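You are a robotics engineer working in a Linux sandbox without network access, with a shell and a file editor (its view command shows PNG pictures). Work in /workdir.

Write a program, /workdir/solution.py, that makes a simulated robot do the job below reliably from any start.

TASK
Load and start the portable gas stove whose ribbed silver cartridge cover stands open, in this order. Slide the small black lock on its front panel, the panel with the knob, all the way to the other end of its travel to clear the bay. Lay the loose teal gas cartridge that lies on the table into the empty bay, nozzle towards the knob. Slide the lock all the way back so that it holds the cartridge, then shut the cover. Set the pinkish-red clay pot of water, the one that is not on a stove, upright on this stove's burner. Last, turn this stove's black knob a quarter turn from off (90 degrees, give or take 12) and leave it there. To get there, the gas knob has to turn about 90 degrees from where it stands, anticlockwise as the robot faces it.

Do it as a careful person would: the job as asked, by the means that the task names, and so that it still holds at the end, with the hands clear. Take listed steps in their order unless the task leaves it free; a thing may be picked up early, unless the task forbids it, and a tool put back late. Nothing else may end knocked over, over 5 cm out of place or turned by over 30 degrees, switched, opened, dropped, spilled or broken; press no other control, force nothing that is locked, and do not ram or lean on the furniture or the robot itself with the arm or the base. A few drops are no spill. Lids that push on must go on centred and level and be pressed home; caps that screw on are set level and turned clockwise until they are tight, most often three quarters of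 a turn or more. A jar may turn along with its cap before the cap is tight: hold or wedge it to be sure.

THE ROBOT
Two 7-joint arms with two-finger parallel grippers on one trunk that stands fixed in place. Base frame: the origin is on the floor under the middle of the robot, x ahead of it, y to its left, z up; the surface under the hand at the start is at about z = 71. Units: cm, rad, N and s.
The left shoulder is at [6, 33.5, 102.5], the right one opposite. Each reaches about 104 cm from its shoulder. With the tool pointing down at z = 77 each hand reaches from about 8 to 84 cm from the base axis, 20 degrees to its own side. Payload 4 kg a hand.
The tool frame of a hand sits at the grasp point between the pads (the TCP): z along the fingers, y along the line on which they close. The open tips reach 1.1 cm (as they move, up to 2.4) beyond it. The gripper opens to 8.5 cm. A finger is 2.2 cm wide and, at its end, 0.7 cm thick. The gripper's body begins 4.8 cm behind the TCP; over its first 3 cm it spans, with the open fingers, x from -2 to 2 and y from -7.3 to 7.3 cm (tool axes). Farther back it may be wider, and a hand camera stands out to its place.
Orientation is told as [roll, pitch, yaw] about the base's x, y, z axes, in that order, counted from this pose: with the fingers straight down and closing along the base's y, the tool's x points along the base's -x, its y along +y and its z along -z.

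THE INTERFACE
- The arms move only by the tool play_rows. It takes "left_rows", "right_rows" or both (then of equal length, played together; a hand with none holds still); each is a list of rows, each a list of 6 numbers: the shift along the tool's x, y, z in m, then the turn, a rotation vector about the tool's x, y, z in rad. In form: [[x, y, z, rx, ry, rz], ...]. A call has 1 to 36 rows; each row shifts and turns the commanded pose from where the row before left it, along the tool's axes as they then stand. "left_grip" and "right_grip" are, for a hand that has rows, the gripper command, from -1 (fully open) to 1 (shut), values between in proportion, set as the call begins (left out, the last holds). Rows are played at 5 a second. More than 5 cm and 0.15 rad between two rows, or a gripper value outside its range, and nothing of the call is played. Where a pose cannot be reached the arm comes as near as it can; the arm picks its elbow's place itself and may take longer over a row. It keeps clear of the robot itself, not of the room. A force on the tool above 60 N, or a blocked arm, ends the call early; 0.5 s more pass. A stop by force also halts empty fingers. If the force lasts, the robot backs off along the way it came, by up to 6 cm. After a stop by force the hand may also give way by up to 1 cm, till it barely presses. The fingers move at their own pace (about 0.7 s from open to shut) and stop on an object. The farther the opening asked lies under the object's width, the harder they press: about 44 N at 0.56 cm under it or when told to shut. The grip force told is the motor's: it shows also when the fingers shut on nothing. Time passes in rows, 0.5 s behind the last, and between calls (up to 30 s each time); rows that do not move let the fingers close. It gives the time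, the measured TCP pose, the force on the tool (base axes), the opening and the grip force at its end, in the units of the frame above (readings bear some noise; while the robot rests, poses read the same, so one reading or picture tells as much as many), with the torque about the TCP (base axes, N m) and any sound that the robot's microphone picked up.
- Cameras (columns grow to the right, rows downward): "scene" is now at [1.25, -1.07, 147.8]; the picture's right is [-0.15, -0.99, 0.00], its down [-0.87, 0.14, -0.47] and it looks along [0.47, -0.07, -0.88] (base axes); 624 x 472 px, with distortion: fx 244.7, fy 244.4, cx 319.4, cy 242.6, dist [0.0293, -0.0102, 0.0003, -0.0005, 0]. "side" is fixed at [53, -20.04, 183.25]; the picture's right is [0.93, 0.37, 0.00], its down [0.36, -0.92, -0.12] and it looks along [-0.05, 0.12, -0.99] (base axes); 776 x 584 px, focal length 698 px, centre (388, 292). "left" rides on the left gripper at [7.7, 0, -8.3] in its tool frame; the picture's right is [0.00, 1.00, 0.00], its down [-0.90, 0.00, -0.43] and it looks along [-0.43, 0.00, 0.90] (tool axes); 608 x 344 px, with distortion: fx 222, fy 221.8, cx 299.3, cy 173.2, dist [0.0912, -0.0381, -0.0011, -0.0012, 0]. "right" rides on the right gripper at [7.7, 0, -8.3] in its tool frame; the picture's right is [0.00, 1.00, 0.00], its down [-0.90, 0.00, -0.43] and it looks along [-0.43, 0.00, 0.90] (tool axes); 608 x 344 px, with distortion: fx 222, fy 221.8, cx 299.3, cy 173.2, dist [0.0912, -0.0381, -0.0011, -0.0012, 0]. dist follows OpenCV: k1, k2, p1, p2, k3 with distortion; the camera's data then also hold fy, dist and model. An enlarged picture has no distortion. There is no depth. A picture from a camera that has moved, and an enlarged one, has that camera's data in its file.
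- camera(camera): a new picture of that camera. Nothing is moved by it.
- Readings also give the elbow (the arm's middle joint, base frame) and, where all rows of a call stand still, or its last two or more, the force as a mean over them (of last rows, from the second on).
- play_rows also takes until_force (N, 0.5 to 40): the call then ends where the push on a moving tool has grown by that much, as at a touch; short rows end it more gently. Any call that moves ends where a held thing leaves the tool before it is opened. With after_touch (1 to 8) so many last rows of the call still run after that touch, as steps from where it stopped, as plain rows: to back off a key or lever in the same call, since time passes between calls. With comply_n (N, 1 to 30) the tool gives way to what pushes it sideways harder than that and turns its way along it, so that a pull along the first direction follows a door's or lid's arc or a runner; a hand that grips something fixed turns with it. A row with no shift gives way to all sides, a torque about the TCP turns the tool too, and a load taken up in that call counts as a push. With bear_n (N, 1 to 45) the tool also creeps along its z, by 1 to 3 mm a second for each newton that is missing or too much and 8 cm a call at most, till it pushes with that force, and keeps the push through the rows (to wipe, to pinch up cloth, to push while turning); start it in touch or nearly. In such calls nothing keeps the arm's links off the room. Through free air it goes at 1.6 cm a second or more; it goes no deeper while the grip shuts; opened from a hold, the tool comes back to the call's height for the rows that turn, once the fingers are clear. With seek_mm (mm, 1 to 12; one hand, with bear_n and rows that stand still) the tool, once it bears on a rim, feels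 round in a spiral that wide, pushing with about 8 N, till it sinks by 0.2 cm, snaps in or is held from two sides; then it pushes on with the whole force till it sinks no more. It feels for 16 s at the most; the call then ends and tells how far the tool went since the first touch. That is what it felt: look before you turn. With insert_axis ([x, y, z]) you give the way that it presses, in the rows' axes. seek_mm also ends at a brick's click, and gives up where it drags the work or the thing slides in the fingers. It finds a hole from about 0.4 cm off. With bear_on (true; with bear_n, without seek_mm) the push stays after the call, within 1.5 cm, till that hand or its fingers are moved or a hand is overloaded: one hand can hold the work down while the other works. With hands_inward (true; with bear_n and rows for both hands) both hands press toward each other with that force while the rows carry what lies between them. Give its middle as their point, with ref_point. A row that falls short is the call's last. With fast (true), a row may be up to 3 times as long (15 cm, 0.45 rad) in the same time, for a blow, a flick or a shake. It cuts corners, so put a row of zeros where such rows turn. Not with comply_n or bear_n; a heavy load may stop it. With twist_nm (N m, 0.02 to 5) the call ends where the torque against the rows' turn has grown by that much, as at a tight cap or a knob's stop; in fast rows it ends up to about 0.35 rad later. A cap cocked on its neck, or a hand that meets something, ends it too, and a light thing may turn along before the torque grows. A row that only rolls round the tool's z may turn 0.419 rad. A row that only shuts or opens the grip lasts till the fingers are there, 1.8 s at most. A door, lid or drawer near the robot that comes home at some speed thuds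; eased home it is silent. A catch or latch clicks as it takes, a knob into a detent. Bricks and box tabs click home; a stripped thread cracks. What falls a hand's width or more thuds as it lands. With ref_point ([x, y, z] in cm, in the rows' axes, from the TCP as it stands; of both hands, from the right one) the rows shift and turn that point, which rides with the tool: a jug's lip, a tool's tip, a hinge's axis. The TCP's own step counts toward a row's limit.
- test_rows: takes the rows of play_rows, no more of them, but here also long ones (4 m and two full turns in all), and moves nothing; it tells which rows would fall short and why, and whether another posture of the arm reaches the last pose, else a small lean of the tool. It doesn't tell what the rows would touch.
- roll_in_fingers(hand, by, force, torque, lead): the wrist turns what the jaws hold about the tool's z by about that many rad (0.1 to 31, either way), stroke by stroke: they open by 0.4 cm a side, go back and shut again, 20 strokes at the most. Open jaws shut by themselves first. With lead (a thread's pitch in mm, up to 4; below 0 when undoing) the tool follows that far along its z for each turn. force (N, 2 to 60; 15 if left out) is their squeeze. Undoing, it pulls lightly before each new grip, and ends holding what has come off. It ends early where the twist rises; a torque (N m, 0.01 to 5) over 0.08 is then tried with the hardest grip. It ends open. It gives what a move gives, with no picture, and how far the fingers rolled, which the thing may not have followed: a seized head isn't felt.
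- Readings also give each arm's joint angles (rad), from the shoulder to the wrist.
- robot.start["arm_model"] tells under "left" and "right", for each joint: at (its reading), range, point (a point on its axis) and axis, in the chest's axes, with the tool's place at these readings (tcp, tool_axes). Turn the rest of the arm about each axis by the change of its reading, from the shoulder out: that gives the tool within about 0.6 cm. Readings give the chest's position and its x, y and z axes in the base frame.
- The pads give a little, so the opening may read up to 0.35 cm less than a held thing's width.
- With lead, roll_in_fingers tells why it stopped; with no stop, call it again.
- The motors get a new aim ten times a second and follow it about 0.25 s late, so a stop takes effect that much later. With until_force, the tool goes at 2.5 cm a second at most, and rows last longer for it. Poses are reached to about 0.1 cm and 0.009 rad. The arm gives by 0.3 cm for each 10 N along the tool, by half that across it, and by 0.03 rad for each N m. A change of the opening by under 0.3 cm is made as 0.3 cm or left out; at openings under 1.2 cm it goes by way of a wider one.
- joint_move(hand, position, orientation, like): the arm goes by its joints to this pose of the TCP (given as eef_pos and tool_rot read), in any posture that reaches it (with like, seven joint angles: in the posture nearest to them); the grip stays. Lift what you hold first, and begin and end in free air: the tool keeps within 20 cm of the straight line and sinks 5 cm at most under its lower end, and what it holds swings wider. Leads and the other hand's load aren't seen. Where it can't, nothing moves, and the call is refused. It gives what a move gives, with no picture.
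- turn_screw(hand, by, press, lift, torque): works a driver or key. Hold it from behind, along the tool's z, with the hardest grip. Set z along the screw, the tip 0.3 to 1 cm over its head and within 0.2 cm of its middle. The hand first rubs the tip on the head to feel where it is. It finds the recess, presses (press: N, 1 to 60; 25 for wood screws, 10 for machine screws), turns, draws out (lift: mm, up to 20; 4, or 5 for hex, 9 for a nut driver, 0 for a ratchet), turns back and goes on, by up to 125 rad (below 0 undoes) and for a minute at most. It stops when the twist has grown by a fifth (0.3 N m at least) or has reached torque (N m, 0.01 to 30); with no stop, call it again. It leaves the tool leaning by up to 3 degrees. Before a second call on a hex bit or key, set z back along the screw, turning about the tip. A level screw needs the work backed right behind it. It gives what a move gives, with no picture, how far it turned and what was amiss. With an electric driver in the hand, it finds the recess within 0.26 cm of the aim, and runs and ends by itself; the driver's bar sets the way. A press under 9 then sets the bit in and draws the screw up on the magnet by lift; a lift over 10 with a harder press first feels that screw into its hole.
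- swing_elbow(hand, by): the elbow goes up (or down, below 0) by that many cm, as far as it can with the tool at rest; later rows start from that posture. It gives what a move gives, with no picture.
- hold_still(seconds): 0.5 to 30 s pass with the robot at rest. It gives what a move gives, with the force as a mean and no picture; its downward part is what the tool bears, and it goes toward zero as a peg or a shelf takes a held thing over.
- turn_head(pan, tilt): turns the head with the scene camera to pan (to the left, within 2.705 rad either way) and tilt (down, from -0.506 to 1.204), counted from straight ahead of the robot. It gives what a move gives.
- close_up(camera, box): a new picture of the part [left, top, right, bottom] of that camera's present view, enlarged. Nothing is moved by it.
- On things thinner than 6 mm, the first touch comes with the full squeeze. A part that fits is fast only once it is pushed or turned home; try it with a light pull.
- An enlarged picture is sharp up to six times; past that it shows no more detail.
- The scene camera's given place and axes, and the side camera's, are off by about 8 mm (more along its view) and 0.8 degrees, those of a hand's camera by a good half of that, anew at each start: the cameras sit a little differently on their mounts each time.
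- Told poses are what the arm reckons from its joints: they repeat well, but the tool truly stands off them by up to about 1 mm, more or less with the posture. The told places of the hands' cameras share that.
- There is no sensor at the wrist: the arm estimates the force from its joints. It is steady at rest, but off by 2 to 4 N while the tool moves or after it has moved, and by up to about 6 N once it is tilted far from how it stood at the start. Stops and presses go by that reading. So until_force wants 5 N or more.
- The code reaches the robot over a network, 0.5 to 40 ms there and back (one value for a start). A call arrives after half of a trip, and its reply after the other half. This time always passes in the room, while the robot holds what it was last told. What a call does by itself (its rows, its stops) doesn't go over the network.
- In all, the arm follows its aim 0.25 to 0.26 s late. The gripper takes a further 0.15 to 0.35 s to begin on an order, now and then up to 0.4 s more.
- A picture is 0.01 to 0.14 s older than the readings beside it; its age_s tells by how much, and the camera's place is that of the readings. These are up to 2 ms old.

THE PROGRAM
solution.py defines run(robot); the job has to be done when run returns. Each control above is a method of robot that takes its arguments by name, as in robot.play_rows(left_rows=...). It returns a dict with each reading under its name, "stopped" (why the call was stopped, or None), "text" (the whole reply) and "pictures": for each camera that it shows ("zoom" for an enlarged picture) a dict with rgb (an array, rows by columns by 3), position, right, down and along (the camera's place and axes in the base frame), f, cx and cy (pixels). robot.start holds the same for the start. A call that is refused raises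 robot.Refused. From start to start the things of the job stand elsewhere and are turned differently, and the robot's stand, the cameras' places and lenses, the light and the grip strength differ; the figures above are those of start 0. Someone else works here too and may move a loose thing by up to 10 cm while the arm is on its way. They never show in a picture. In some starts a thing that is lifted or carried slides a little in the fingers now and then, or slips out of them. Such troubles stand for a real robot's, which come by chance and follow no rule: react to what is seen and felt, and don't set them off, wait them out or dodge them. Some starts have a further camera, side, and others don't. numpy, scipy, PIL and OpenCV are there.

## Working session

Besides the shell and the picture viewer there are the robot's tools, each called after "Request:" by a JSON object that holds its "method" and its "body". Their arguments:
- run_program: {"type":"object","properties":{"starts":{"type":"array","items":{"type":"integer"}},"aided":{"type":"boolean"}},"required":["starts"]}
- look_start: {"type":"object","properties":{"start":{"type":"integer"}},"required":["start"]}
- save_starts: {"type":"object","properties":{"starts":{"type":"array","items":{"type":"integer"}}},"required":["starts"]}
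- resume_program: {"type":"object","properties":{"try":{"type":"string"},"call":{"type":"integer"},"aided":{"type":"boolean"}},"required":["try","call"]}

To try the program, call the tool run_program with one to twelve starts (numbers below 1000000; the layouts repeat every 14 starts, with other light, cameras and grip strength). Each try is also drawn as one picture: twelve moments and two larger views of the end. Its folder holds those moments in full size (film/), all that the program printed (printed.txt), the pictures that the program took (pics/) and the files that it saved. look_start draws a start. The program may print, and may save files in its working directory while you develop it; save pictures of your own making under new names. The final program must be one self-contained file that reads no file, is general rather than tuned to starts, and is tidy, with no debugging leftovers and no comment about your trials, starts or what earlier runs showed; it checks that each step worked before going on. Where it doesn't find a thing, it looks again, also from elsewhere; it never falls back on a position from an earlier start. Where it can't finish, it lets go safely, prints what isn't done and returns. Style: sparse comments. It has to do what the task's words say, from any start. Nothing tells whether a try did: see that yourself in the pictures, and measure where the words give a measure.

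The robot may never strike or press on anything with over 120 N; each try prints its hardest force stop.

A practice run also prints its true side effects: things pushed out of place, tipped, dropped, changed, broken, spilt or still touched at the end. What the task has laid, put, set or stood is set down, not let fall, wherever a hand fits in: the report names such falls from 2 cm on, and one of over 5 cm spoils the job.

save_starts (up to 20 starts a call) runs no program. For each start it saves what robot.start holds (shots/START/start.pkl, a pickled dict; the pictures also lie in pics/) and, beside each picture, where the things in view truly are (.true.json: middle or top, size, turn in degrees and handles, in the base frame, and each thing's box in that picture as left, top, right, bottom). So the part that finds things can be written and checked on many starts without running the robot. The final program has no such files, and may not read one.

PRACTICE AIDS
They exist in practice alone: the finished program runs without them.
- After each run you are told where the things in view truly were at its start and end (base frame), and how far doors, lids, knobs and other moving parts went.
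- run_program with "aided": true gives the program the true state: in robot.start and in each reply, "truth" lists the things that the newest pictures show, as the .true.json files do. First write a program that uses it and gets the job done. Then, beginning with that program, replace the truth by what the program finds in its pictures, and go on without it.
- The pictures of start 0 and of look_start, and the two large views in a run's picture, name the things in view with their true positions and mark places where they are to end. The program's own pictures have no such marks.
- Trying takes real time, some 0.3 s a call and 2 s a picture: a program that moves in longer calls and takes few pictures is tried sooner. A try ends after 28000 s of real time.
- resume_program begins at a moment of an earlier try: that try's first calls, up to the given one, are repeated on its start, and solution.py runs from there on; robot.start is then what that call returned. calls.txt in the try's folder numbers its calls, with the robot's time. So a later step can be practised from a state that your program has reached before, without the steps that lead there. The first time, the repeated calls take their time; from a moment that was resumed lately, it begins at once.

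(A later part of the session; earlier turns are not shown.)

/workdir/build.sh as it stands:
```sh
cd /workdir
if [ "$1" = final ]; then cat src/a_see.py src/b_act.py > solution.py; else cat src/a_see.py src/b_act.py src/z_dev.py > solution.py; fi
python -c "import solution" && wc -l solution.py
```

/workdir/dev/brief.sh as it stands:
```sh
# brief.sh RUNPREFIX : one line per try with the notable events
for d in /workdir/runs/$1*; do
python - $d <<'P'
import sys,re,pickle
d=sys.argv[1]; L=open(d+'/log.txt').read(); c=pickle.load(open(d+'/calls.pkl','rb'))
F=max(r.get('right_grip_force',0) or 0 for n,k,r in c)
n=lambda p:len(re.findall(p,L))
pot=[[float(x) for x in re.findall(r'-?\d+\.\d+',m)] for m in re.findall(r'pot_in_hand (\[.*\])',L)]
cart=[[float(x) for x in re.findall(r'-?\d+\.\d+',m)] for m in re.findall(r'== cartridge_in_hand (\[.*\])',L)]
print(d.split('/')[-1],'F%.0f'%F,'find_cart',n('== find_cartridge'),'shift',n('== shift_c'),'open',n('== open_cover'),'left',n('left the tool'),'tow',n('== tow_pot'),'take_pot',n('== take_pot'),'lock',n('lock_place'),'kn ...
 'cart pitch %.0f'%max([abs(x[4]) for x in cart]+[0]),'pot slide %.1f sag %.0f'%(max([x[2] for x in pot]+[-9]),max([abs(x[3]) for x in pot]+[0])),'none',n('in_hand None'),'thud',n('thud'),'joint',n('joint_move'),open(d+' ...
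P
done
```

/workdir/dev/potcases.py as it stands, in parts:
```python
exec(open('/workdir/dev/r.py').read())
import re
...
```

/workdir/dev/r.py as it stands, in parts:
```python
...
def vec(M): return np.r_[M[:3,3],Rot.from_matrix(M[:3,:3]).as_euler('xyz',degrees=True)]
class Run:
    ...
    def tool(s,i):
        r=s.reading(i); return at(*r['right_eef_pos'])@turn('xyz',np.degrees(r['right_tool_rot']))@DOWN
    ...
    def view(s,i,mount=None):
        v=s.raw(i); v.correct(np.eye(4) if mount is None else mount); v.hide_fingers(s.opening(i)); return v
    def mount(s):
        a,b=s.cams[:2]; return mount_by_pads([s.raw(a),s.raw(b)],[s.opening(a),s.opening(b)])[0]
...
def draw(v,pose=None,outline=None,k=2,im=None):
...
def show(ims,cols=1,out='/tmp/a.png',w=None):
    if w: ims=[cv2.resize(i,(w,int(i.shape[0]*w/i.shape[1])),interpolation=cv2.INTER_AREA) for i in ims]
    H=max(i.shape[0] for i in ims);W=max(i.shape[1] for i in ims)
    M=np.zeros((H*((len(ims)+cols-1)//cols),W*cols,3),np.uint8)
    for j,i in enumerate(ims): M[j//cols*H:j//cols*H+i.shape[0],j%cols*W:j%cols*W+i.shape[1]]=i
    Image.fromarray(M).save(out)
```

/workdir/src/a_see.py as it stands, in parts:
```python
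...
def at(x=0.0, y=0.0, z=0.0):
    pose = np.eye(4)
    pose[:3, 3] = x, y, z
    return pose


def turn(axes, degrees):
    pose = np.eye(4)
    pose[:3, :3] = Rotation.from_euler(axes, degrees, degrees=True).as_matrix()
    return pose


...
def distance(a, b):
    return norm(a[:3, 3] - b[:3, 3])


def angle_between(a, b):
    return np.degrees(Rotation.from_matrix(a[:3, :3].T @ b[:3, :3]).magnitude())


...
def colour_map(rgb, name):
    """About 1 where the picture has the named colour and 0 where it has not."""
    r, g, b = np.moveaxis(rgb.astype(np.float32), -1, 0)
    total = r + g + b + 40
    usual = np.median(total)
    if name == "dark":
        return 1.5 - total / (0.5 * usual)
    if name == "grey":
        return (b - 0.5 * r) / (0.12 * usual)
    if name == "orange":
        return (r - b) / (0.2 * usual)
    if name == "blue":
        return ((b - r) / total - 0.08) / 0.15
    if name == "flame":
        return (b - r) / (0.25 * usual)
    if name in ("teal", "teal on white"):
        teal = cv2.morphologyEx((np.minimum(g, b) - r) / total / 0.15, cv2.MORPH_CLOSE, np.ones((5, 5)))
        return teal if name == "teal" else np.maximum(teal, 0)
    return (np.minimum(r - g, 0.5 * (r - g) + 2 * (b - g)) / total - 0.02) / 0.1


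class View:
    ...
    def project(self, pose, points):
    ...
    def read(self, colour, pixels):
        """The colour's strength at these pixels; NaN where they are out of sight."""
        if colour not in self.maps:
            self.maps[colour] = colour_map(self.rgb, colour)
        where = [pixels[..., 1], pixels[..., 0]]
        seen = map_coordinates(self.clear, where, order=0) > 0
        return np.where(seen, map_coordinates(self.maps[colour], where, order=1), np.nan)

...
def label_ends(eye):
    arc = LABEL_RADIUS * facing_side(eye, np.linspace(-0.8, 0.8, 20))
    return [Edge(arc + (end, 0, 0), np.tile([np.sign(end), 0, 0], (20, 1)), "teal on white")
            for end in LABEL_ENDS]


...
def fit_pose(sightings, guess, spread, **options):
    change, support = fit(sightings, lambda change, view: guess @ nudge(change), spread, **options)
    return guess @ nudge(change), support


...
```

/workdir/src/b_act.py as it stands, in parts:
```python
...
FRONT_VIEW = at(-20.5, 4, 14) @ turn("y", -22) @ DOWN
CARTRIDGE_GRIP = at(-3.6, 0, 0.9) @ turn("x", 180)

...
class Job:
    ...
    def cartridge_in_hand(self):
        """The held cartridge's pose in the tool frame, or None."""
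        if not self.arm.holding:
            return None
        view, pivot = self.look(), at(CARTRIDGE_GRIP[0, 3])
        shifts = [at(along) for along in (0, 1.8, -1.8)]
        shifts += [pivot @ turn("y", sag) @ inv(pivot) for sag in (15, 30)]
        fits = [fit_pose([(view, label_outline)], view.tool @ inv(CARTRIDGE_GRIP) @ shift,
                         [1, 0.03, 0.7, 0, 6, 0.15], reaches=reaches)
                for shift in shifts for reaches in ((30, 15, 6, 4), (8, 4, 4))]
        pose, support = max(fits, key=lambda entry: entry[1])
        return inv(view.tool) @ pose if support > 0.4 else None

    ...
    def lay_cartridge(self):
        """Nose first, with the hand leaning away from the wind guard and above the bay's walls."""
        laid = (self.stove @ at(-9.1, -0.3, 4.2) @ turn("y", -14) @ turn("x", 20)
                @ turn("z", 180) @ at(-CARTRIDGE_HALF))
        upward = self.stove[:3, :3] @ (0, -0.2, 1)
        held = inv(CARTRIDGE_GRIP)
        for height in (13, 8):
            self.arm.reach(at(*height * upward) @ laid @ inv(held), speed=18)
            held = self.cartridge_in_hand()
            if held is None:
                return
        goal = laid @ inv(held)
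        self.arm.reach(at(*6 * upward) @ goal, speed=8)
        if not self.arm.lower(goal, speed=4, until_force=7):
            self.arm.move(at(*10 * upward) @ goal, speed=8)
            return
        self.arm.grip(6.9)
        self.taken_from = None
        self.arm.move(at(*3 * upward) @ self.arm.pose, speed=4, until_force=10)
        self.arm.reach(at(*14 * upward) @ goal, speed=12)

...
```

```bash
cd /workdir; sh dev/brief.sh 056 | cut -c10-170; W=170 X="see_\|lock_pl\|cover_\|fit_pose" ./lg 056_start307 "== find_cartridge" 400 | grep -v "rows.*w [0-9.]* $\|camera right$" | head -60; echo; W=170 X="see_\|lock_pl\|cover_\|fit_pose" ./lg 056_start311 "== find_cartridge" 400 | grep -v "rows.*w [0-9.]* $\|camera right$" | head -30
```

```text
301 F37 find_cart 1 shift 0 open 0 left 0 tow 1 take_pot 2 lock 5 knob 1 cart pitch 0 pot slide -0.2 sag 1 none 0 thud 1 joint 0 Done.
302 F33 find_cart 1 shift 0 open 0 left 0 tow 0 take_pot 1 lock 5 knob 1 cart pitch 0 pot slide -0.2 sag 1 none 0 thud 1 joint 0 Done.
303 F43 find_cart 1 shift 0 open 0 left 0 tow 1 take_pot 2 lock 5 knob 1 cart pitch 1 pot slide 0.4 sag 2 none 0 thud 1 joint 0 Done.
304 F44 find_cart 1 shift 0 open 0 left 0 tow 1 take_pot 2 lock 5 knob 1 cart pitch 2 pot slide -0.2 sag 0 none 0 thud 1 joint 0 Done.
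305 F40 find_cart 1 shift 0 open 0 left 0 tow 1 take_pot 2 lock 5 knob 1 cart pitch 0 pot slide -0.2 sag 1 none 0 thud 1 joint 0 Done.
306 F36 find_cart 1 shift 0 open 0 left 0 tow 1 take_pot 2 lock 5 knob 1 cart pitch 1 pot slide -0.2 sag 1 none 0 thud 1 joint 0 Done.
307 F25 find_cart 4 shift 1 open 0 left 0 tow 1 take_pot 2 lock 7 knob 1 cart pitch 1 pot slide -0.1 sag 1 none 0 thud 1 joint 0 Done.
308 F34 find_cart 1 shift 0 open 0 left 0 tow 0 take_pot 1 lock 5 knob 1 cart pitch 1 pot slide 0.2 sag 1 none 0 thud 1 joint 0 Done.
309 F30 find_cart 1 shift 0 open 0 left 0 tow 1 take_pot 2 lock 5 knob 1 cart pitch 1 pot slide 0.0 sag 1 none 0 thud 1 joint 0 Done.
310 F33 find_cart 1 shift 0 open 0 left 0 tow 1 take_pot 2 lock 5 knob 1 cart pitch 2 pot slide -0.2 sag 1 none 0 thud 1 joint 0 Done.
311 F38 find_cart 2 shift 0 open 0 left 1 tow 0 take_pot 1 lock 6 knob 1 cart pitch 1 pot slide 0.2 sag 8 none 0 thud 2 joint 0 Done.
312 F30 find_cart 1 shift 0 open 0 left 0 tow 1 take_pot 2 lock 5 knob 1 cart pitch 1 pot slide -0.1 sag 1 none 0 thud 1 joint 0 Done.
 44.0 #38 == find_cartridge [57.97 -17.05 74.10 | 0.0 0.0 179.8]
 44.0 #39 == lies_well True
 44.0 #39 == slide_lock None
 47.5 #43 == cartridge_still_there [57.88 -17.04 74.19 | 0.0 0.0 179.9]
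 52.1 #44   rows 11 {uf: 10} [61.54, -17.12, 76.51] F [1.6, -0.6, 3.9] w 8.51 STOP 9 touch
 53.7 #45 == grasp_cartridge False
 53.7 #45 == take_cartridge False
 58.1 #49 == inspect None
 58.1 #49 == cartridge_seated False
 58.1 #50   camera scene
 63.2 #54 == view_cartridge [64.89 -14.83 74.05 | 0.0 0.0 -140.4]
 63.2 #54 == find_cartridge [64.89 -14.83 74.05 | 0.0 0.0 -140.4]
 63.2 #54 == lies_well False
 73.3 #59 == cartridge_still_there [64.77 -14.66 74.01 | 0.0 0.0 -140.5]
 79.9 #61 == grasp_cartridge True
 81.4 #62 == shift_cartridge None
 95.8 #64   rows 35 {uf: 10} [59.0, -18.85, 74.73] F [0.3, -2.1, 1.5] w 6.43 STOP 34 touch
 99.5 #66 == let_go None
 99.5 #66 == put_back None
109.8 #71 == inspect None
109.8 #71 == cartridge_seated False
114.3 #75 == view_cartridge [59.01 -18.88 74.05 | 0.0 0.0 -175.6]
114.3 #75 == find_cartridge [59.01 -18.88 74.05 | 0.0 0.0 -175.6]
114.3 #76 == lies_well True
114.3 #76 == slide_lock None
117.8 #80 == cartridge_still_there [58.94 -18.89 74.14 | 0.0 0.0 -175.4]
124.5 #82 == grasp_cartridge True
125.8 #84 == cartridge_in_hand [7.79 -0.03 0.84 | 180.0 -0.2 0.1]
125.8 #84 == held_firmly False
125.8 #84 == take_cartridge False
132.7 #87 == let_go None
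132.7 #87 == put_back None
137.1 #91 == inspect None
137.1 #91 == cartridge_seated False
141.8 #95 == view_cartridge [59.03 -18.89 74.06 | 0.0 0.0 -175.5]
141.8 #95 == find_cartridge [59.03 -18.89 74.06 | 0.0 0.0 -175.5]
141.8 #96 == lies_well True
141.8 #96 == slide_lock None
145.3 #100 == cartridge_still_there [58.96 -18.88 74.13 | 0.0 0.0 -175.4]
151.9 #102 == grasp_cartridge True
153.2 #104 == cartridge_in_hand [3.65 -0.01 0.83 | -180.0 -0.4 -0.1]
153.2 #104 == held_firmly True
155.8 #106 == cartridge_in_hand [3.68 -0.01 0.81 | -180.0 -0.3 -0.1]
155.8 #106 == held_firmly True
155.8 #106 == take_cartridge True
158.7 #108 == cartridge_in_hand [3.65 -0.02 0.81 | -180.0 -0.9 -0.1]
160.6 #110 == cartridge_in_hand [3.67 -0.04 0.84 | -180.0 0.0 -0.0]
165.9 #112   rows 14 {uf: 7} [59.44, 3.78, 79.67] F [-0.5, 1.6, 0.8] w 6.43 STOP 13 touch
171.5 #115 == lay_cartridge None
173.4 #118 == inspect None
173.4 #118 == cartridge_seated True
173.4 #118 == load_cartridge None
185.8 #125 == push_lock None
190.1 #129 == inspect None
190.1 #129 == slide_lock None
200.4 #133   rows 22 {uf: 12} [56.35, 2.8, 83.46] F [-0.1, -3.0, 1.8] w 0.0  heard: thud
205.5 #138 == inspect None
205.5 #138 == shut_cover None
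205.5 #139   camera scene
209.2 #142 == view_pot [84.92 -17.13 70.99 | 0.0 0.0 8.4]

 43.1 #37 == find_cartridge [47.89 -12.01 74.09 | 0.0 0.0 179.8]
 43.1 #38 == lies_well True
 43.1 #38 == slide_lock None
 46.4 #42 == cartridge_still_there [47.89 -11.97 74.18 | 0.0 0.0 -179.8]
 53.0 #44 == grasp_cartridge True
 54.3 #46 == cartridge_in_hand [3.64 -0.04 0.89 | -180.0 -0.5 -0.0]
 54.3 #46 == held_firmly True
 56.5 #47   rows 8  [51.51, -12.06, 89.84] F [0.9, 1.3, -3.4] w 4.95 STOP 7 held thing left the tool; the commanded pose is now the heard: thud
 60.6 #49 == let_go None
 60.6 #49 == put_back None
 63.5 #52 == inspect None
 63.5 #52 == cartridge_seated False
 67.3 #55 == view_cartridge [48.64 -12.45 74.10 | 0.0 0.0 179.3]
 67.3 #55 == find_cartridge [48.64 -12.45 74.10 | 0.0 0.0 179.3]
 67.3 #56 == lies_well True
 67.3 #56 == slide_lock None
 70.9 #60 == cartridge_still_there [48.65 -12.40 74.25 | 0.0 0.0 179.8]
 77.5 #62 == grasp_cartridge True
 78.8 #64 == cartridge_in_hand [3.72 -0.03 0.99 | -180.0 -0.3 -0.0]
 78.8 #64 == held_firmly True
 81.5 #66 == cartridge_in_hand [3.69 -0.02 0.96 | 180.0 0.0 -0.0]
 81.5 #66 == held_firmly True
 81.5 #66 == take_cartridge True
 84.5 #68 == cartridge_in_hand [3.73 -0.00 0.99 | -180.0 0.9 0.0]
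 86.5 #70 == cartridge_in_hand [3.73 0.00 0.99 | 180.0 0.6 -0.0]
 98.4 #75 == lay_cartridge None
100.3 #78 == inspect None
100.3 #78 == cartridge_seated True
100.3 #78 == load_cartridge None
112.9 #85 == push_lock None
```

View /workdir/runs/056_start307/film.png

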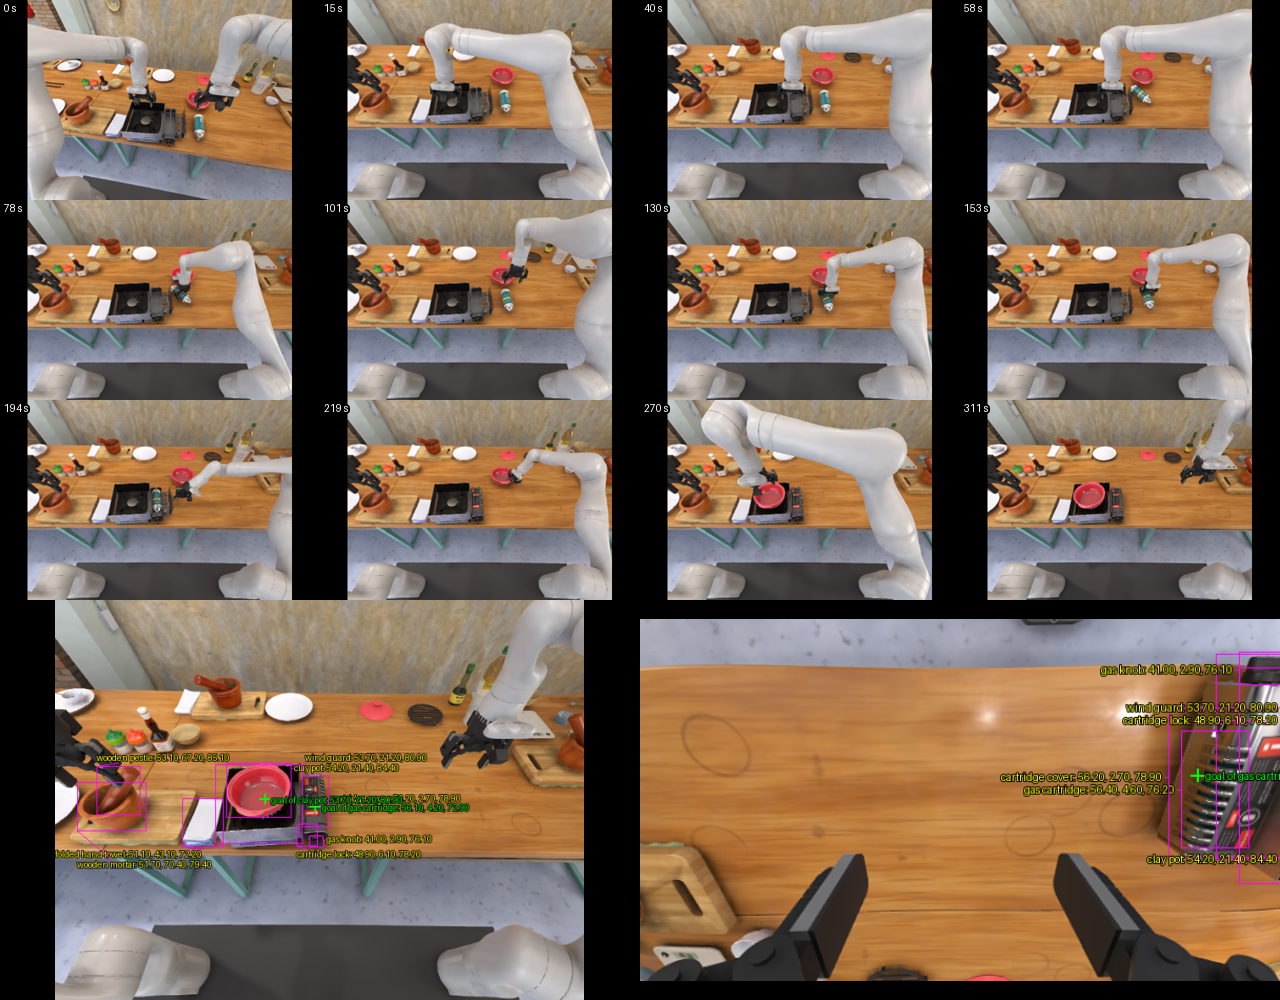

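```bash
cd /workdir && W=120 ./lg 056_start307 "^124.5 #82 == grasp" 15; cat > /tmp/t.py <<'P'
exec(open('/workdir/dev/r.py').read())
r=Run('056_start307'); m=r.mount(); ims=[]
for i in (84,104,108,110):
    v=r.view(i,m)
    ims.append(draw(v,v.tool@inv(CARTRIDGE_GRIP),label_outline,k=1))
    ims.append(np.repeat((colour_map(v.rgb,'teal on white').clip(0,2)*127).astype(np.uint8)[...,None],3,2))
show(ims,2)
P
python /tmp/t.py
```

```text
124.5 #82 == grasp_cartridge True
125.8 #83   rows 4  [62.58, -18.62, 78.03] F [1.0, 0.0, -2.1] w 6.43 
125.8 #84   camera right
125.8 #84 fit_pose ([58.91 -18.95 77.21 | -0.1 0.5 -175.5] 0.91)
125.8 #84 fit_pose ([58.91 -18.95 77.20 | -0.1 0.4 -175.5] 0.92)
125.8 #84 fit_pose ([54.82 -19.27 77.19 | -0.1 0.2 -175.5] 0.94)
125.8 #84 fit_pose ([57.15 -19.08 77.20 | -0.1 0.6 -175.5] 0.76)
125.8 #84 fit_pose ([61.09 -18.77 77.19 | -0.1 -0.3 -175.4] 0.76)
125.8 #84 fit_pose ([60.70 -18.80 77.19 | -0.1 -0.4 -175.4] 0.56)
125.8 #84 fit_pose ([58.91 -18.95 77.20 | -0.1 0.4 -175.5] 0.91)
125.8 #84 fit_pose ([58.80 -18.88 76.38 | -0.1 0.8 -175.5] 0.59)
125.8 #84 fit_pose ([58.91 -18.95 77.21 | -0.1 0.5 -175.5] 0.91)
125.8 #84 fit_pose ([59.20 -18.92 75.14 | -0.1 38.8 -175.5] 0.25)
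125.8 #84 == cartridge_in_hand [7.79 -0.03 0.84 | 180.0 -0.2 0.1]
125.8 #84 == held_firmly False
```

View /tmp/a.png

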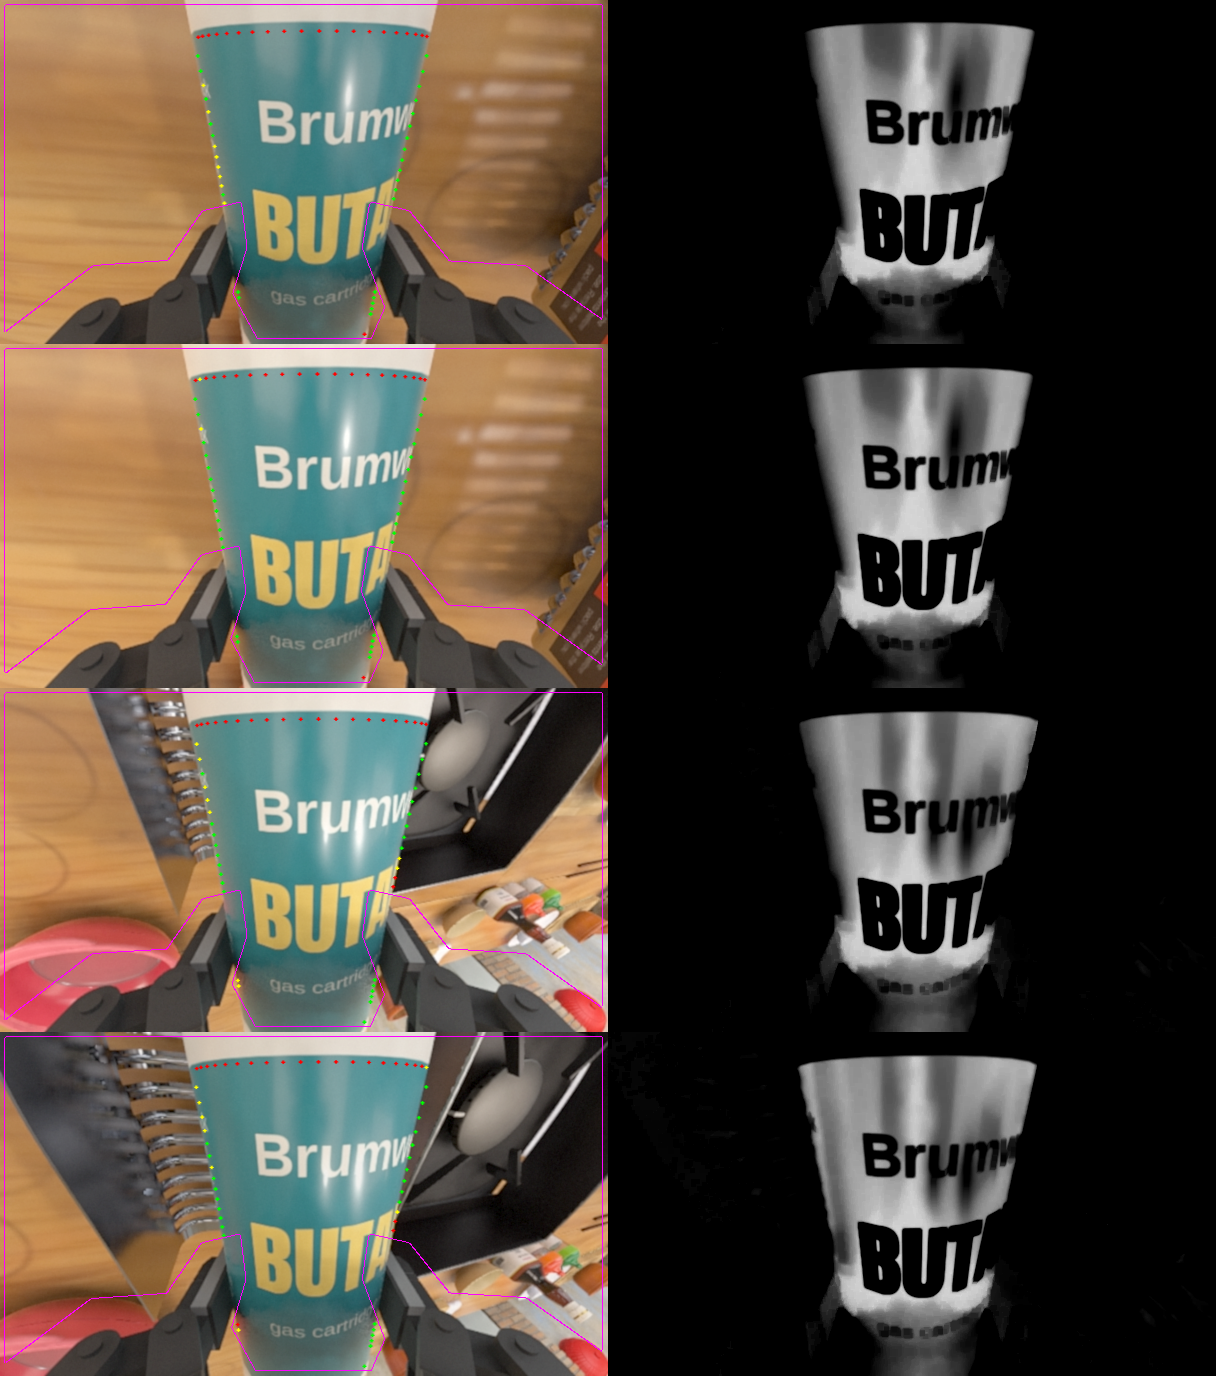

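```bash
cd /workdir && cat > /tmp/t.py <<'P'
exec(open('/workdir/dev/r.py').read())
import re,os
G=at(-3.6,0,0.9)@turn('x',180)
for d in sorted(glob.glob('/workdir/runs/05[246]_*')):
    tag=os.path.basename(d); r=Run(tag); m=r.mount()
    for i in [int(x) for x in re.findall(r'#(\d+) == cartridge_in_hand \[',open(d+'/log.txt').read())]:
        v=r.view(i,m); pivot=at(G[0,3])
        shifts=[at(a) for a in (0,0.6,-1,-2)]+[pivot@turn('y',s)@inv(pivot) for s in (15,30)]
        S=[(v,label_outline),(v,lambda eye:label_ends(eye)[1:])]
        fits=[fit_pose(S,v.tool@inv(G)@s,[1,0.03,0.7,0,6,0.15],reaches=re_) for s in shifts for re_ in ((30,15,6,4),(8,4,4))]
        pose,sup=max(fits,key=lambda e:e[1])
        wrong=max([s for p,s in fits if distance(p,pose)>0.5 or angle_between(p,pose)>4]+[0])
        print(tag[9:],i,vec(inv(v.tool)@pose)[[0,2,4]],'%.2f wrong %.2f'%(sup,wrong),'n',sum(distance(p,pose)<0.3 for p,s in fits),end=' | ')
    print()
P
time python /tmp/t.py | sed 's/ | /\n/g' | awk 'NF' | awk '{print}' | sort -k1,1 -s | cut -c1-70 | paste - - | column -t -s$'\t'
```

```text
bash: column: command not found

real	1m4.484s
user	1m4.021s
sys	0m0.398s
```

```bash
cd /workdir && python /tmp/t.py > /tmp/o.txt; sed 's/\[ */[/g; s/  */ /g; s/wrong/w/g' /tmp/o.txt | cut -c1-420
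```

```text
102 46 [2.21 0.81 0.69] 0.30 w 0.30 n 3 | 102 64 [2.22 0.9 0.15] 0.30 w 0.30 n 1 | 102 66 [2.24 0.9 0.37] 0.35 w 0.30 n 2 | 102 68 [1.4 0.96 -3.33] 0.40 w 0.25 n 3 | 102 70 [2.26 1.07 -2.83] 0.45 w 0.45 n 2 | 
211 46 [3.62 0.93 -1.95] 1.00 w 0.40 n 7 | 211 48 [3.62 0.93 -1.83] 1.00 w 0.35 n 7 | 211 50 [3.67 0.89 -0.8 ] 0.90 w 0.56 n 5 | 211 52 [3.64 0.88 -1.81] 1.00 w 0.55 n 7 | 
211 35 [3.67 0.83 -1.02] 1.00 w 0.39 n 6 | 211 37 [3.71 0.86 -0.88] 1.00 w 0.40 n 7 | 211 75 [3.66 0.85 -0.8 ] 0.98 w 0.50 n 6 | 211 77 [3.68 0.83 -0.64] 0.98 w 0.50 n 6 | 211 121 [3.55 0.95 -2.22] 0.94 w 0.60 n 7 | 211 123 [3.6 0.94 -1.84] 0.94 w 0.40 n 7 | 211 196 [3.72 0.89 -0.91] 0.96 w 0.65 n 6 | 211 198 [3.68 0.92 -1.55] 1.00 w 0.65 n 7 | 
301 46 [3.65 0.94 0.05] 1.00 w 0.38 n 7 | 301 48 [3.68 0.96 0.05] 1.00 w 0.50 n 6 | 301 50 [3.66 0.87 0.26] 0.96 w 0.35 n 7 | 301 52 [3.67 0.93 0.36] 0.98 w 0.37 n 7 | 
302 46 [3.62 0.82 -0.09] 1.00 w 0.40 n 7 | 302 48 [3.63 0.83 -0.05] 1.00 w 0.45 n 7 | 302 50 [3.62 0.76 -0.15] 0.92 w 0.51 n 5 | 302 52 [3.63 0.72 0.13] 0.98 w 0.35 n 6 | 
303 46 [0.44 1.46 10.71] 0.45 w 0.45 n 1 | 303 48 [2.29 0.88 0.92] 0.45 w 0.45 n 2 | 303 50 [2.35 0.92 2.19] 0.45 w 0.35 n 4 | 303 52 [1.67 1.04 4.08] 0.45 w 0.40 n 3 | 
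304 47 [3.57 0.96 -1. ] 1.00 w 0.45 n 7 | 304 49 [3.57 0.97 -0.8 ] 0.98 w 0.40 n 7 | 304 51 [3.65 0.92 1.11] 0.83 w 0.40 n 6 | 304 53 [3.66 0.94 1.23] 0.93 w 0.55 n 7 | 
305 46 [3.65 0.86 -0.65] 1.00 w 0.51 n 7 | 305 48 [3.66 0.91 -0.42] 1.00 w 0.42 n 7 | 305 50 [3.64 0.85 -0.06] 0.88 w 0.50 n 6 | 305 52 [3.58 0.82 -0.48] 0.98 w 0.40 n 6 | 
306 46 [3.57 0.83 -0.28] 1.00 w 0.40 n 6 | 306 48 [3.61 0.87 -0.12] 1.00 w 0.35 n 6 | 306 50 [3.59 0.79 -0.28] 0.94 w 0.63 n 5 | 306 52 [3.59 0.8 -0.15] 0.98 w 0.40 n 7 | 
307 84 [3.67 0.83 -0.89] 0.94 w 0.55 n 4 | 307 104 [3.65 0.84 -0.75] 0.94 w 0.69 n 5 | 307 106 [3.67 0.81 -0.67] 0.94 w 0.60 n 4 | 307 108 [3.64 0.81 -1.12] 0.81 w 0.55 n 5 | 307 110 [3.66 0.84 -0.39] 0.91 w 0.40 n 6 | 
308 46 [3.63 0.85 0.4 ] 1.00 w 0.55 n 7 | 308 48 [3.64 0.85 0.41] 1.00 w 0.45 n 7 | 308 50 [3.64 0.78 0.79] 0.88 w 0.55 n 6 | 308 52 [3.64 0.8 0.92] 1.00 w 0.50 n 7 | 
309 46 [3.66 0.8 -0.45] 1.00 w 0.40 n 7 | 309 48 [3.64 0.86 0.41] 0.95 w 0.40 n 7 | 309 50 [3.66 0.76 0.08] 0.96 w 0.45 n 5 | 309 52 [3.66 0.76 0.42] 1.00 w 0.50 n 7 | 
310 54 [3.63 0.86 -0.69] 1.00 w 0.46 n 7 | 310 56 [3.6 0.91 -1.88] 1.00 w 0.40 n 7 | 310 58 [3.6 0.82 -1.11] 0.94 w 0.60 n 5 | 310 60 [3.54 0.81 -1.9 ] 0.98 w 0.50 n 7 | 
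311 46 [3.65 0.91 -0.48] 0.55 w 0.35 n 4 | 311 64 [3.72 1. -0.32] 0.50 w 0.35 n 4 | 311 66 [3.68 0.96 -0.48] 0.50 w 0.30 n 6 | 311 68 [3.71 1. 0.18] 0.55 w 0.25 n 4 | 311 70 [3.71 0.99 0.06] 0.55 w 0.35 n 4 | 
312 46 [3.7 0.95 -0.73] 1.00 w 0.48 n 6 | 312 48 [3.7 1. -0.45] 1.00 w 0.45 n 7 | 312 50 [3.7 0.89 -0.57] 0.94 w 0.45 n 5 | 312 52 [3.67 0.9 -0.54] 1.00 w 0.55 n 7 | 
```

```bash
cd /workdir && cat > /tmp/t2.py <<'P'
exec(open('/workdir/dev/r.py').read())
import re,os
out={}
for d in sorted(glob.glob('/workdir/runs/02[078]_*')+glob.glob('/workdir/runs/043*')+glob.glob('/workdir/runs/05[06]*')+glob.glob('/workdir/runs/019*')):
    tag=os.path.basename(d); s=tag[9:]
    if s in out: continue
    r=Run(tag); m=r.mount(); v=r.view(r.cams[0],m)
    for g in np.arange(0,-6,-0.1):
        pose=v.tool@inv(at(g,0,0.9)@turn('x',180))
        e=label_ends((inv(pose)@v.pose)[:3,3])[1]
        if v.project(pose,e.points)[:,1].min()<9: break
    out[s]=round(float(g),1)
print(sorted(out.values())); print(out)
P
python /tmp/t2.py
```

```text
[-5.2, -5.1, -5.1, -5.0, -4.9, -4.8, -4.8, -4.8, -4.8, -4.8, -4.8, -4.8, -4.7, -4.6, -4.6, -4.6, -4.5, -4.5, -4.5, -4.5, -4.5, -4.5, -4.4, -4.4, -4.4, -4.4, -4.4, -4.4, -4.4, -4.3, -4.3, -4.3, -4.3, -4.2, -4.2, -4.2, -4.1, -4.1, -4.1, -4.1, -4.0, -4.0, -4.0, -3.9, -3.8, -3.8, -3.7, -3.5, -3.4]
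{'4': -4.2, '5': -4.8, '6': -4.4, '9': -4.4, '10': -4.5, '11': -4.6, '12': -4.5, '13': -4.3, '7': -4.8, '8': -4.3, '1': -4.1, '2': -4.7, '101': -4.1, '102': -3.5, '103': -4.5, '104': -4.8, '105': -4.1, '106': -3.8, '107': -4.8, '108': -3.9, '201': -4.5, '202': -4.0, '203': -4.5, '204': -5.1, '205': -4.9, '206': -4.4, '207': -4.2, '208': -4.1, '209': -4.2, '210': -4.8, '211': -4.8, '212': -4.4, '213': -4.3, '214': -5.1, '215': -4.5, '216': -4.4, '217': -3.8, '301': -4.3, '302': -4.0, '303': -3.4, '304': -4.8, '305': -4.4, '306': -4.4, '307': -4.0, '308': -4.6, '309': -5.2, '310': -4.6, '311': -3.7, '312': -5.0}
```

```bash
cd /workdir && python - <<'P'
p='src/b_act.py'; s=open(p).read()
def rep(a,b):
    global s
    assert s.count(a)==1,(s.count(a),a)
    s=s.replace(a,b)
rep('at(-3.6, 0, 0.9)','at(-2.2, 0, 0.9)')
rep('turn("y", -14) @','turn("y", -14.5) @')
rep('''        shifts = [at(along) for along in (0, 1.8, -1.8)]
''','''        sightings = [(view, label_outline), (view, lambda eye: label_ends(eye)[1:])]
        shifts = [at(along) for along in (0, 0.9, -1.2)]
''')
rep('''        fits = [fit_pose([(view, label_outline)], view.tool @ inv(CARTRIDGE_GRIP) @ shift,
''','''        fits = [fit_pose(sightings, view.tool @ inv(CARTRIDGE_GRIP) @ shift,
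''')
rep('return inv(view.tool) @ pose if support > 0.4 else None','return inv(view.tool) @ pose if support > 0.55 else None')
open(p,'w').write(s)
P
sh build.sh
```

```text
1307 solution.py
```

Request:
{"method": "run_program", "body": {"starts": [303,311,102,307], "aided": true}}

```text
start 303: the program ran to its end; ended at 217 s after 151 calls; force stops 0; side effects: none; picture: runs/057_start303/film.png
truly, at the start (base frame, cm): cartridge lock middle [43.9, 6.1, 78.2], slid to 4.2 (shut 0.0, open 4.2); gas cartridge middle [52.8, -17.0, 74.2], turned -90.0 degrees; first stove cartridge bay top [51.1, 4.2, 72.9], turned -86.0 degrees; cartridge cover middle [51.8, -4.2, 77.3], turned to 100.0 degrees (shut 0.0, open 100.0); clay pot middle [92.1, -8.9, 74.5], turned -1.0 degrees; first stove burner top [48.7, 21.2, 80.9], turned -86.0 degrees; gas knob middle [36.0, 2.9, 76.1], turned to 0.0 degrees (shut 0.0, open 100.0); wind guard middle [48.7, 21.2, 80.9], turned -86.0 degrees; gas stove middle [49.0, 16.4, 76.0], turned -86.0 degrees; folded hand towel middle [46.1, 43.1, 72.2], its own corners [[36.7, 48.3, 71.3], [36.6, 47.5, 71.9], [35.7, 46.6, 72.4], [37.3, 48.3, 73.0]], 27% lying open
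truly, at the end (base frame, cm): cartridge lock middle [43.9, 6.1, 78.2], slid to 4.2 (shut 0.0, open 4.2); gas cartridge middle [51.2, 4.6, 76.2], turned -86.0 degrees; first stove cartridge bay top [51.1, 4.2, 72.9], turned -86.0 degrees; cartridge cover middle [51.2, 2.7, 78.9], turned to -0.0 degrees (shut 0.0, open 100.0); clay pot middle [48.6, 21.3, 84.4], turned -9.0 degrees; first stove burner top [48.7, 21.2, 80.9], turned -86.0 degrees; gas knob middle [36.0, 2.9, 76.1], turned to 90.3 degrees (shut 0.0, open 100.0); wooden pestle middle [48.1, 67.2, 85.1], turned -100.0 degrees; folded hand towel middle [46.1, 43.1, 72.2], its own corners [[36.7, 48.3, 71.3], [36.6, 47.5, 71.9], [35.7, 46.6, 72.4], [37.3, 48.3, 73.0]], 27% lying open; wind guard middle [48.7, 21.2, 80.9], turned -86.0 degrees; wooden mortar middle [46.7, 70.4, 79.4], turned -50.0 degrees
truly, parts that move: cartridge lock slides from 0 (shut) to 42 (open) mm: 42 at the start, -0 to 42 on the way, 42 at the end; cartridge cover turns from 0 (shut) to 100 (open) degrees: 100 at the start, -0 to 100 on the way, -0 at the end; gas knob turns from 0 (shut) to 100 (open) degrees: 0 at the start, 0 to 90.3 on the way, 90.3 at the end
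Done.

start 311: the program ran to its end; ended at 197 s after 135 calls; force stops 0; side effects: none; picture: runs/057_start311/film.png
truly, at the start (base frame, cm): cartridge lock middle [38.9, 11.1, 78.2], slid to 4.2 (shut 0.0, open 4.2); gas cartridge middle [47.8, -12.0, 74.2], turned -90.0 degrees; first stove cartridge bay top [46.1, 9.2, 72.9], turned -86.0 degrees; cartridge cover middle [46.8, 0.8, 77.3], turned to 100.0 degrees (shut 0.0, open 100.0); clay pot middle [80.1, -14.2, 74.5], turned -83.0 degrees; first stove burner top [43.7, 26.2, 80.9], turned -86.0 degrees; gas knob middle [31.0, 7.9, 76.1], turned to 0.0 degrees (shut 0.0, open 100.0); wind guard middle [43.7, 26.2, 80.9], turned -86.0 degrees; gas stove middle [44.0, 21.4, 76.0], turned -86.0 degrees; folded hand towel middle [41.1, 48.1, 72.2], its own corners [[31.7, 53.3, 71.3], [31.6, 52.5, 71.9], [30.7, 51.6, 72.4], [32.3, 53.3, 73.0]], 27% lying open
truly, at the end (base frame, cm): cartridge lock middle [38.9, 11.1, 78.2], slid to 4.2 (shut 0.0, open 4.2); gas cartridge middle [46.4, 8.9, 76.2], turned -85.0 degrees; first stove cartridge bay top [46.1, 9.2, 72.9], turned -86.0 degrees; cartridge cover middle [46.2, 7.7, 78.9], turned to -0.0 degrees (shut 0.0, open 100.0); clay pot middle [43.8, 26.3, 84.4], turned -71.0 degrees; first stove burner top [43.7, 26.2, 80.9], turned -86.0 degrees; gas knob middle [31.0, 7.9, 76.1], turned to 90.2 degrees (shut 0.0, open 100.0); wind guard middle [43.7, 26.2, 80.9], turned -86.0 degrees; wooden pestle middle [43.1, 72.2, 85.1], turned -100.0 degrees; folded hand towel middle [41.1, 48.1, 72.2], its own corners [[31.7, 53.3, 71.3], [31.6, 52.5, 71.9], [30.7, 51.6, 72.4], [32.3, 53.3, 73.0]], 27% lying open; gas stove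 middle [44.0, 21.4, 76.0], turned -86.0 degrees
truly, parts that move: cartridge lock slides from 0 (shut) to 42 (open) mm: 42 at the start, -0 to 42 on the way, 42 at the end; cartridge cover turns from 0 (shut) to 100 (open) degrees: 100 at the start, -0 to 100 on the way, -0 at the end; gas knob turns from 0 (shut) to 100 (open) degrees: 0 at the start, 0 to 90.2 on the way, 90.2 at the end
Done.

start 102: the program ran to its end; ended at 249 s after 173 calls; force stops 0; side effects: none; picture: runs/057_start102/film.png
truly, at the start (base frame, cm): cartridge lock middle [43.9, 6.1, 78.2], slid to 4.2 (shut 0.0, open 4.2); gas cartridge middle [52.9, -17.0, 74.2], turned -90.0 degrees; first stove cartridge bay top [51.1, 4.2, 72.9], turned -85.0 degrees; cartridge cover middle [51.8, -4.2, 77.3], turned to 100.0 degrees (shut 0.0, open 100.0); clay pot middle [90.9, -0.3, 74.5], turned -78.0 degrees; first stove burner top [48.7, 21.2, 80.9], turned -85.0 degrees; gas knob middle [36.0, 2.9, 76.1], turned to 0.0 degrees (shut 0.0, open 100.0); wind guard middle [48.7, 21.2, 80.9], turned -85.0 degrees; gas stove middle [49.0, 16.4, 76.0], turned -85.0 degrees; folded hand towel middle [46.1, 43.1, 72.2], its own corners [[36.7, 48.3, 71.3], [36.6, 47.5, 71.9], [35.7, 46.6, 72.4], [37.3, 48.4, 73.0]], 27% lying open
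truly, at the end (base frame, cm): cartridge lock middle [43.9, 6.1, 78.2], slid to 4.2 (shut 0.0, open 4.2); gas cartridge middle [51.3, 4.6, 76.2], turned -85.0 degrees; first stove cartridge bay top [51.1, 4.2, 72.9], turned -85.0 degrees; cartridge cover middle [51.2, 2.7, 78.9], turned to -0.0 degrees (shut 0.0, open 100.0); clay pot middle [48.7, 21.5, 84.4], turned -62.0 degrees; first stove burner top [48.7, 21.2, 80.9], turned -85.0 degrees; gas knob middle [36.0, 2.9, 76.1], turned to 89.8 degrees (shut 0.0, open 100.0); wooden pestle middle [48.1, 67.2, 85.1], turned -100.0 degrees; folded hand towel middle [46.1, 43.1, 72.2], its own corners [[36.7, 48.3, 71.3], [36.6, 47.5, 71.9], [35.7, 46.6, 72.4], [37.3, 48.4, 73.0]], 27% lying open; wind guard middle [48.7, 21.2, 80.9], turned -85.0 degrees; wooden mortar middle [46.7, 70.4, 79.4], turned -50.0 degrees
truly, parts that move: cartridge lock slides from 0 (shut) to 42 (open) mm: 42 at the start, -0 to 42 on the way, 42 at the end; cartridge cover turns from 0 (shut) to 100 (open) degrees: 100 at the start, -0 to 100 on the way, -0 at the end; gas knob turns from 0 (shut) to 100 (open) degrees: 0 at the start, 0 to 89.8 on the way, 89.8 at the end
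Interrupted: stopped in row 8 (right hand): the held thing left the tool; the commanded pose is now the measured one
Done.

start 307: the program ran to its end; ended at 213 s after 153 calls; force stops 0; side effects: none; picture: runs/057_start307/film.png
truly, at the start (base frame, cm): cartridge lock middle [48.9, 6.1, 78.2], slid to 4.2 (shut 0.0, open 4.2); gas cartridge middle [57.8, -17.0, 74.2], turned -90.0 degrees; first stove cartridge bay top [56.1, 4.2, 72.9], turned -86.0 degrees; cartridge cover middle [56.8, -4.2, 77.3], turned to 100.0 degrees (shut 0.0, open 100.0); clay pot middle [84.8, -17.1, 74.5], turned 8.0 degrees; first stove burner top [53.7, 21.2, 80.9], turned -86.0 degrees; gas knob middle [41.0, 2.9, 76.1], turned to 0.0 degrees (shut 0.0, open 100.0); wind guard middle [53.7, 21.2, 80.9], turned -86.0 degrees; gas stove middle [54.0, 16.4, 76.0], turned -86.0 degrees; folded hand towel middle [51.1, 43.1, 72.2], its own corners [[41.7, 48.3, 71.3], [41.6, 47.5, 71.9], [40.7, 46.6, 72.4], [42.3, 48.3, 73.0]], 27% lying open
truly, at the end (base frame, cm): cartridge lock middle [48.9, 6.1, 78.2], slid to 4.2 (shut 0.0, open 4.2); gas cartridge middle [56.6, 4.6, 76.2], turned -86.0 degrees; first stove cartridge bay top [56.1, 4.2, 72.9], turned -86.0 degrees; cartridge cover middle [56.2, 2.7, 78.9], turned to -0.0 degrees (shut 0.0, open 100.0); clay pot middle [54.4, 21.0, 84.4], turned -9.0 degrees; first stove burner top [53.7, 21.2, 80.9], turned -86.0 degrees; gas knob middle [41.0, 2.9, 76.1], turned to 89.7 degrees (shut 0.0, open 100.0); wooden pestle middle [53.1, 67.2, 85.1], turned -100.0 degrees; folded hand towel middle [51.1, 43.1, 72.2], its own corners [[41.7, 48.3, 71.3], [41.6, 47.5, 71.9], [40.7, 46.6,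 72.4], [42.3, 48.3, 73.0]], 27% lying open; wind guard middle [53.7, 21.2, 80.9], turned -86.0 degrees; wooden mortar middle [51.7, 70.4, 79.4], turned -50.0 degrees
truly, parts that move: cartridge lock slides from 0 (shut) to 42 (open) mm: 42 at the start, -0 to 42 on the way, 42 at the end; cartridge cover turns from 0 (shut) to 100 (open) degrees: 100 at the start, -0 to 100 on the way, -0 at the end; gas knob turns from 0 (shut) to 100 (open) degrees: 0 at the start, 0 to 89.8 on the way, 89.7 at the end
Done.
```

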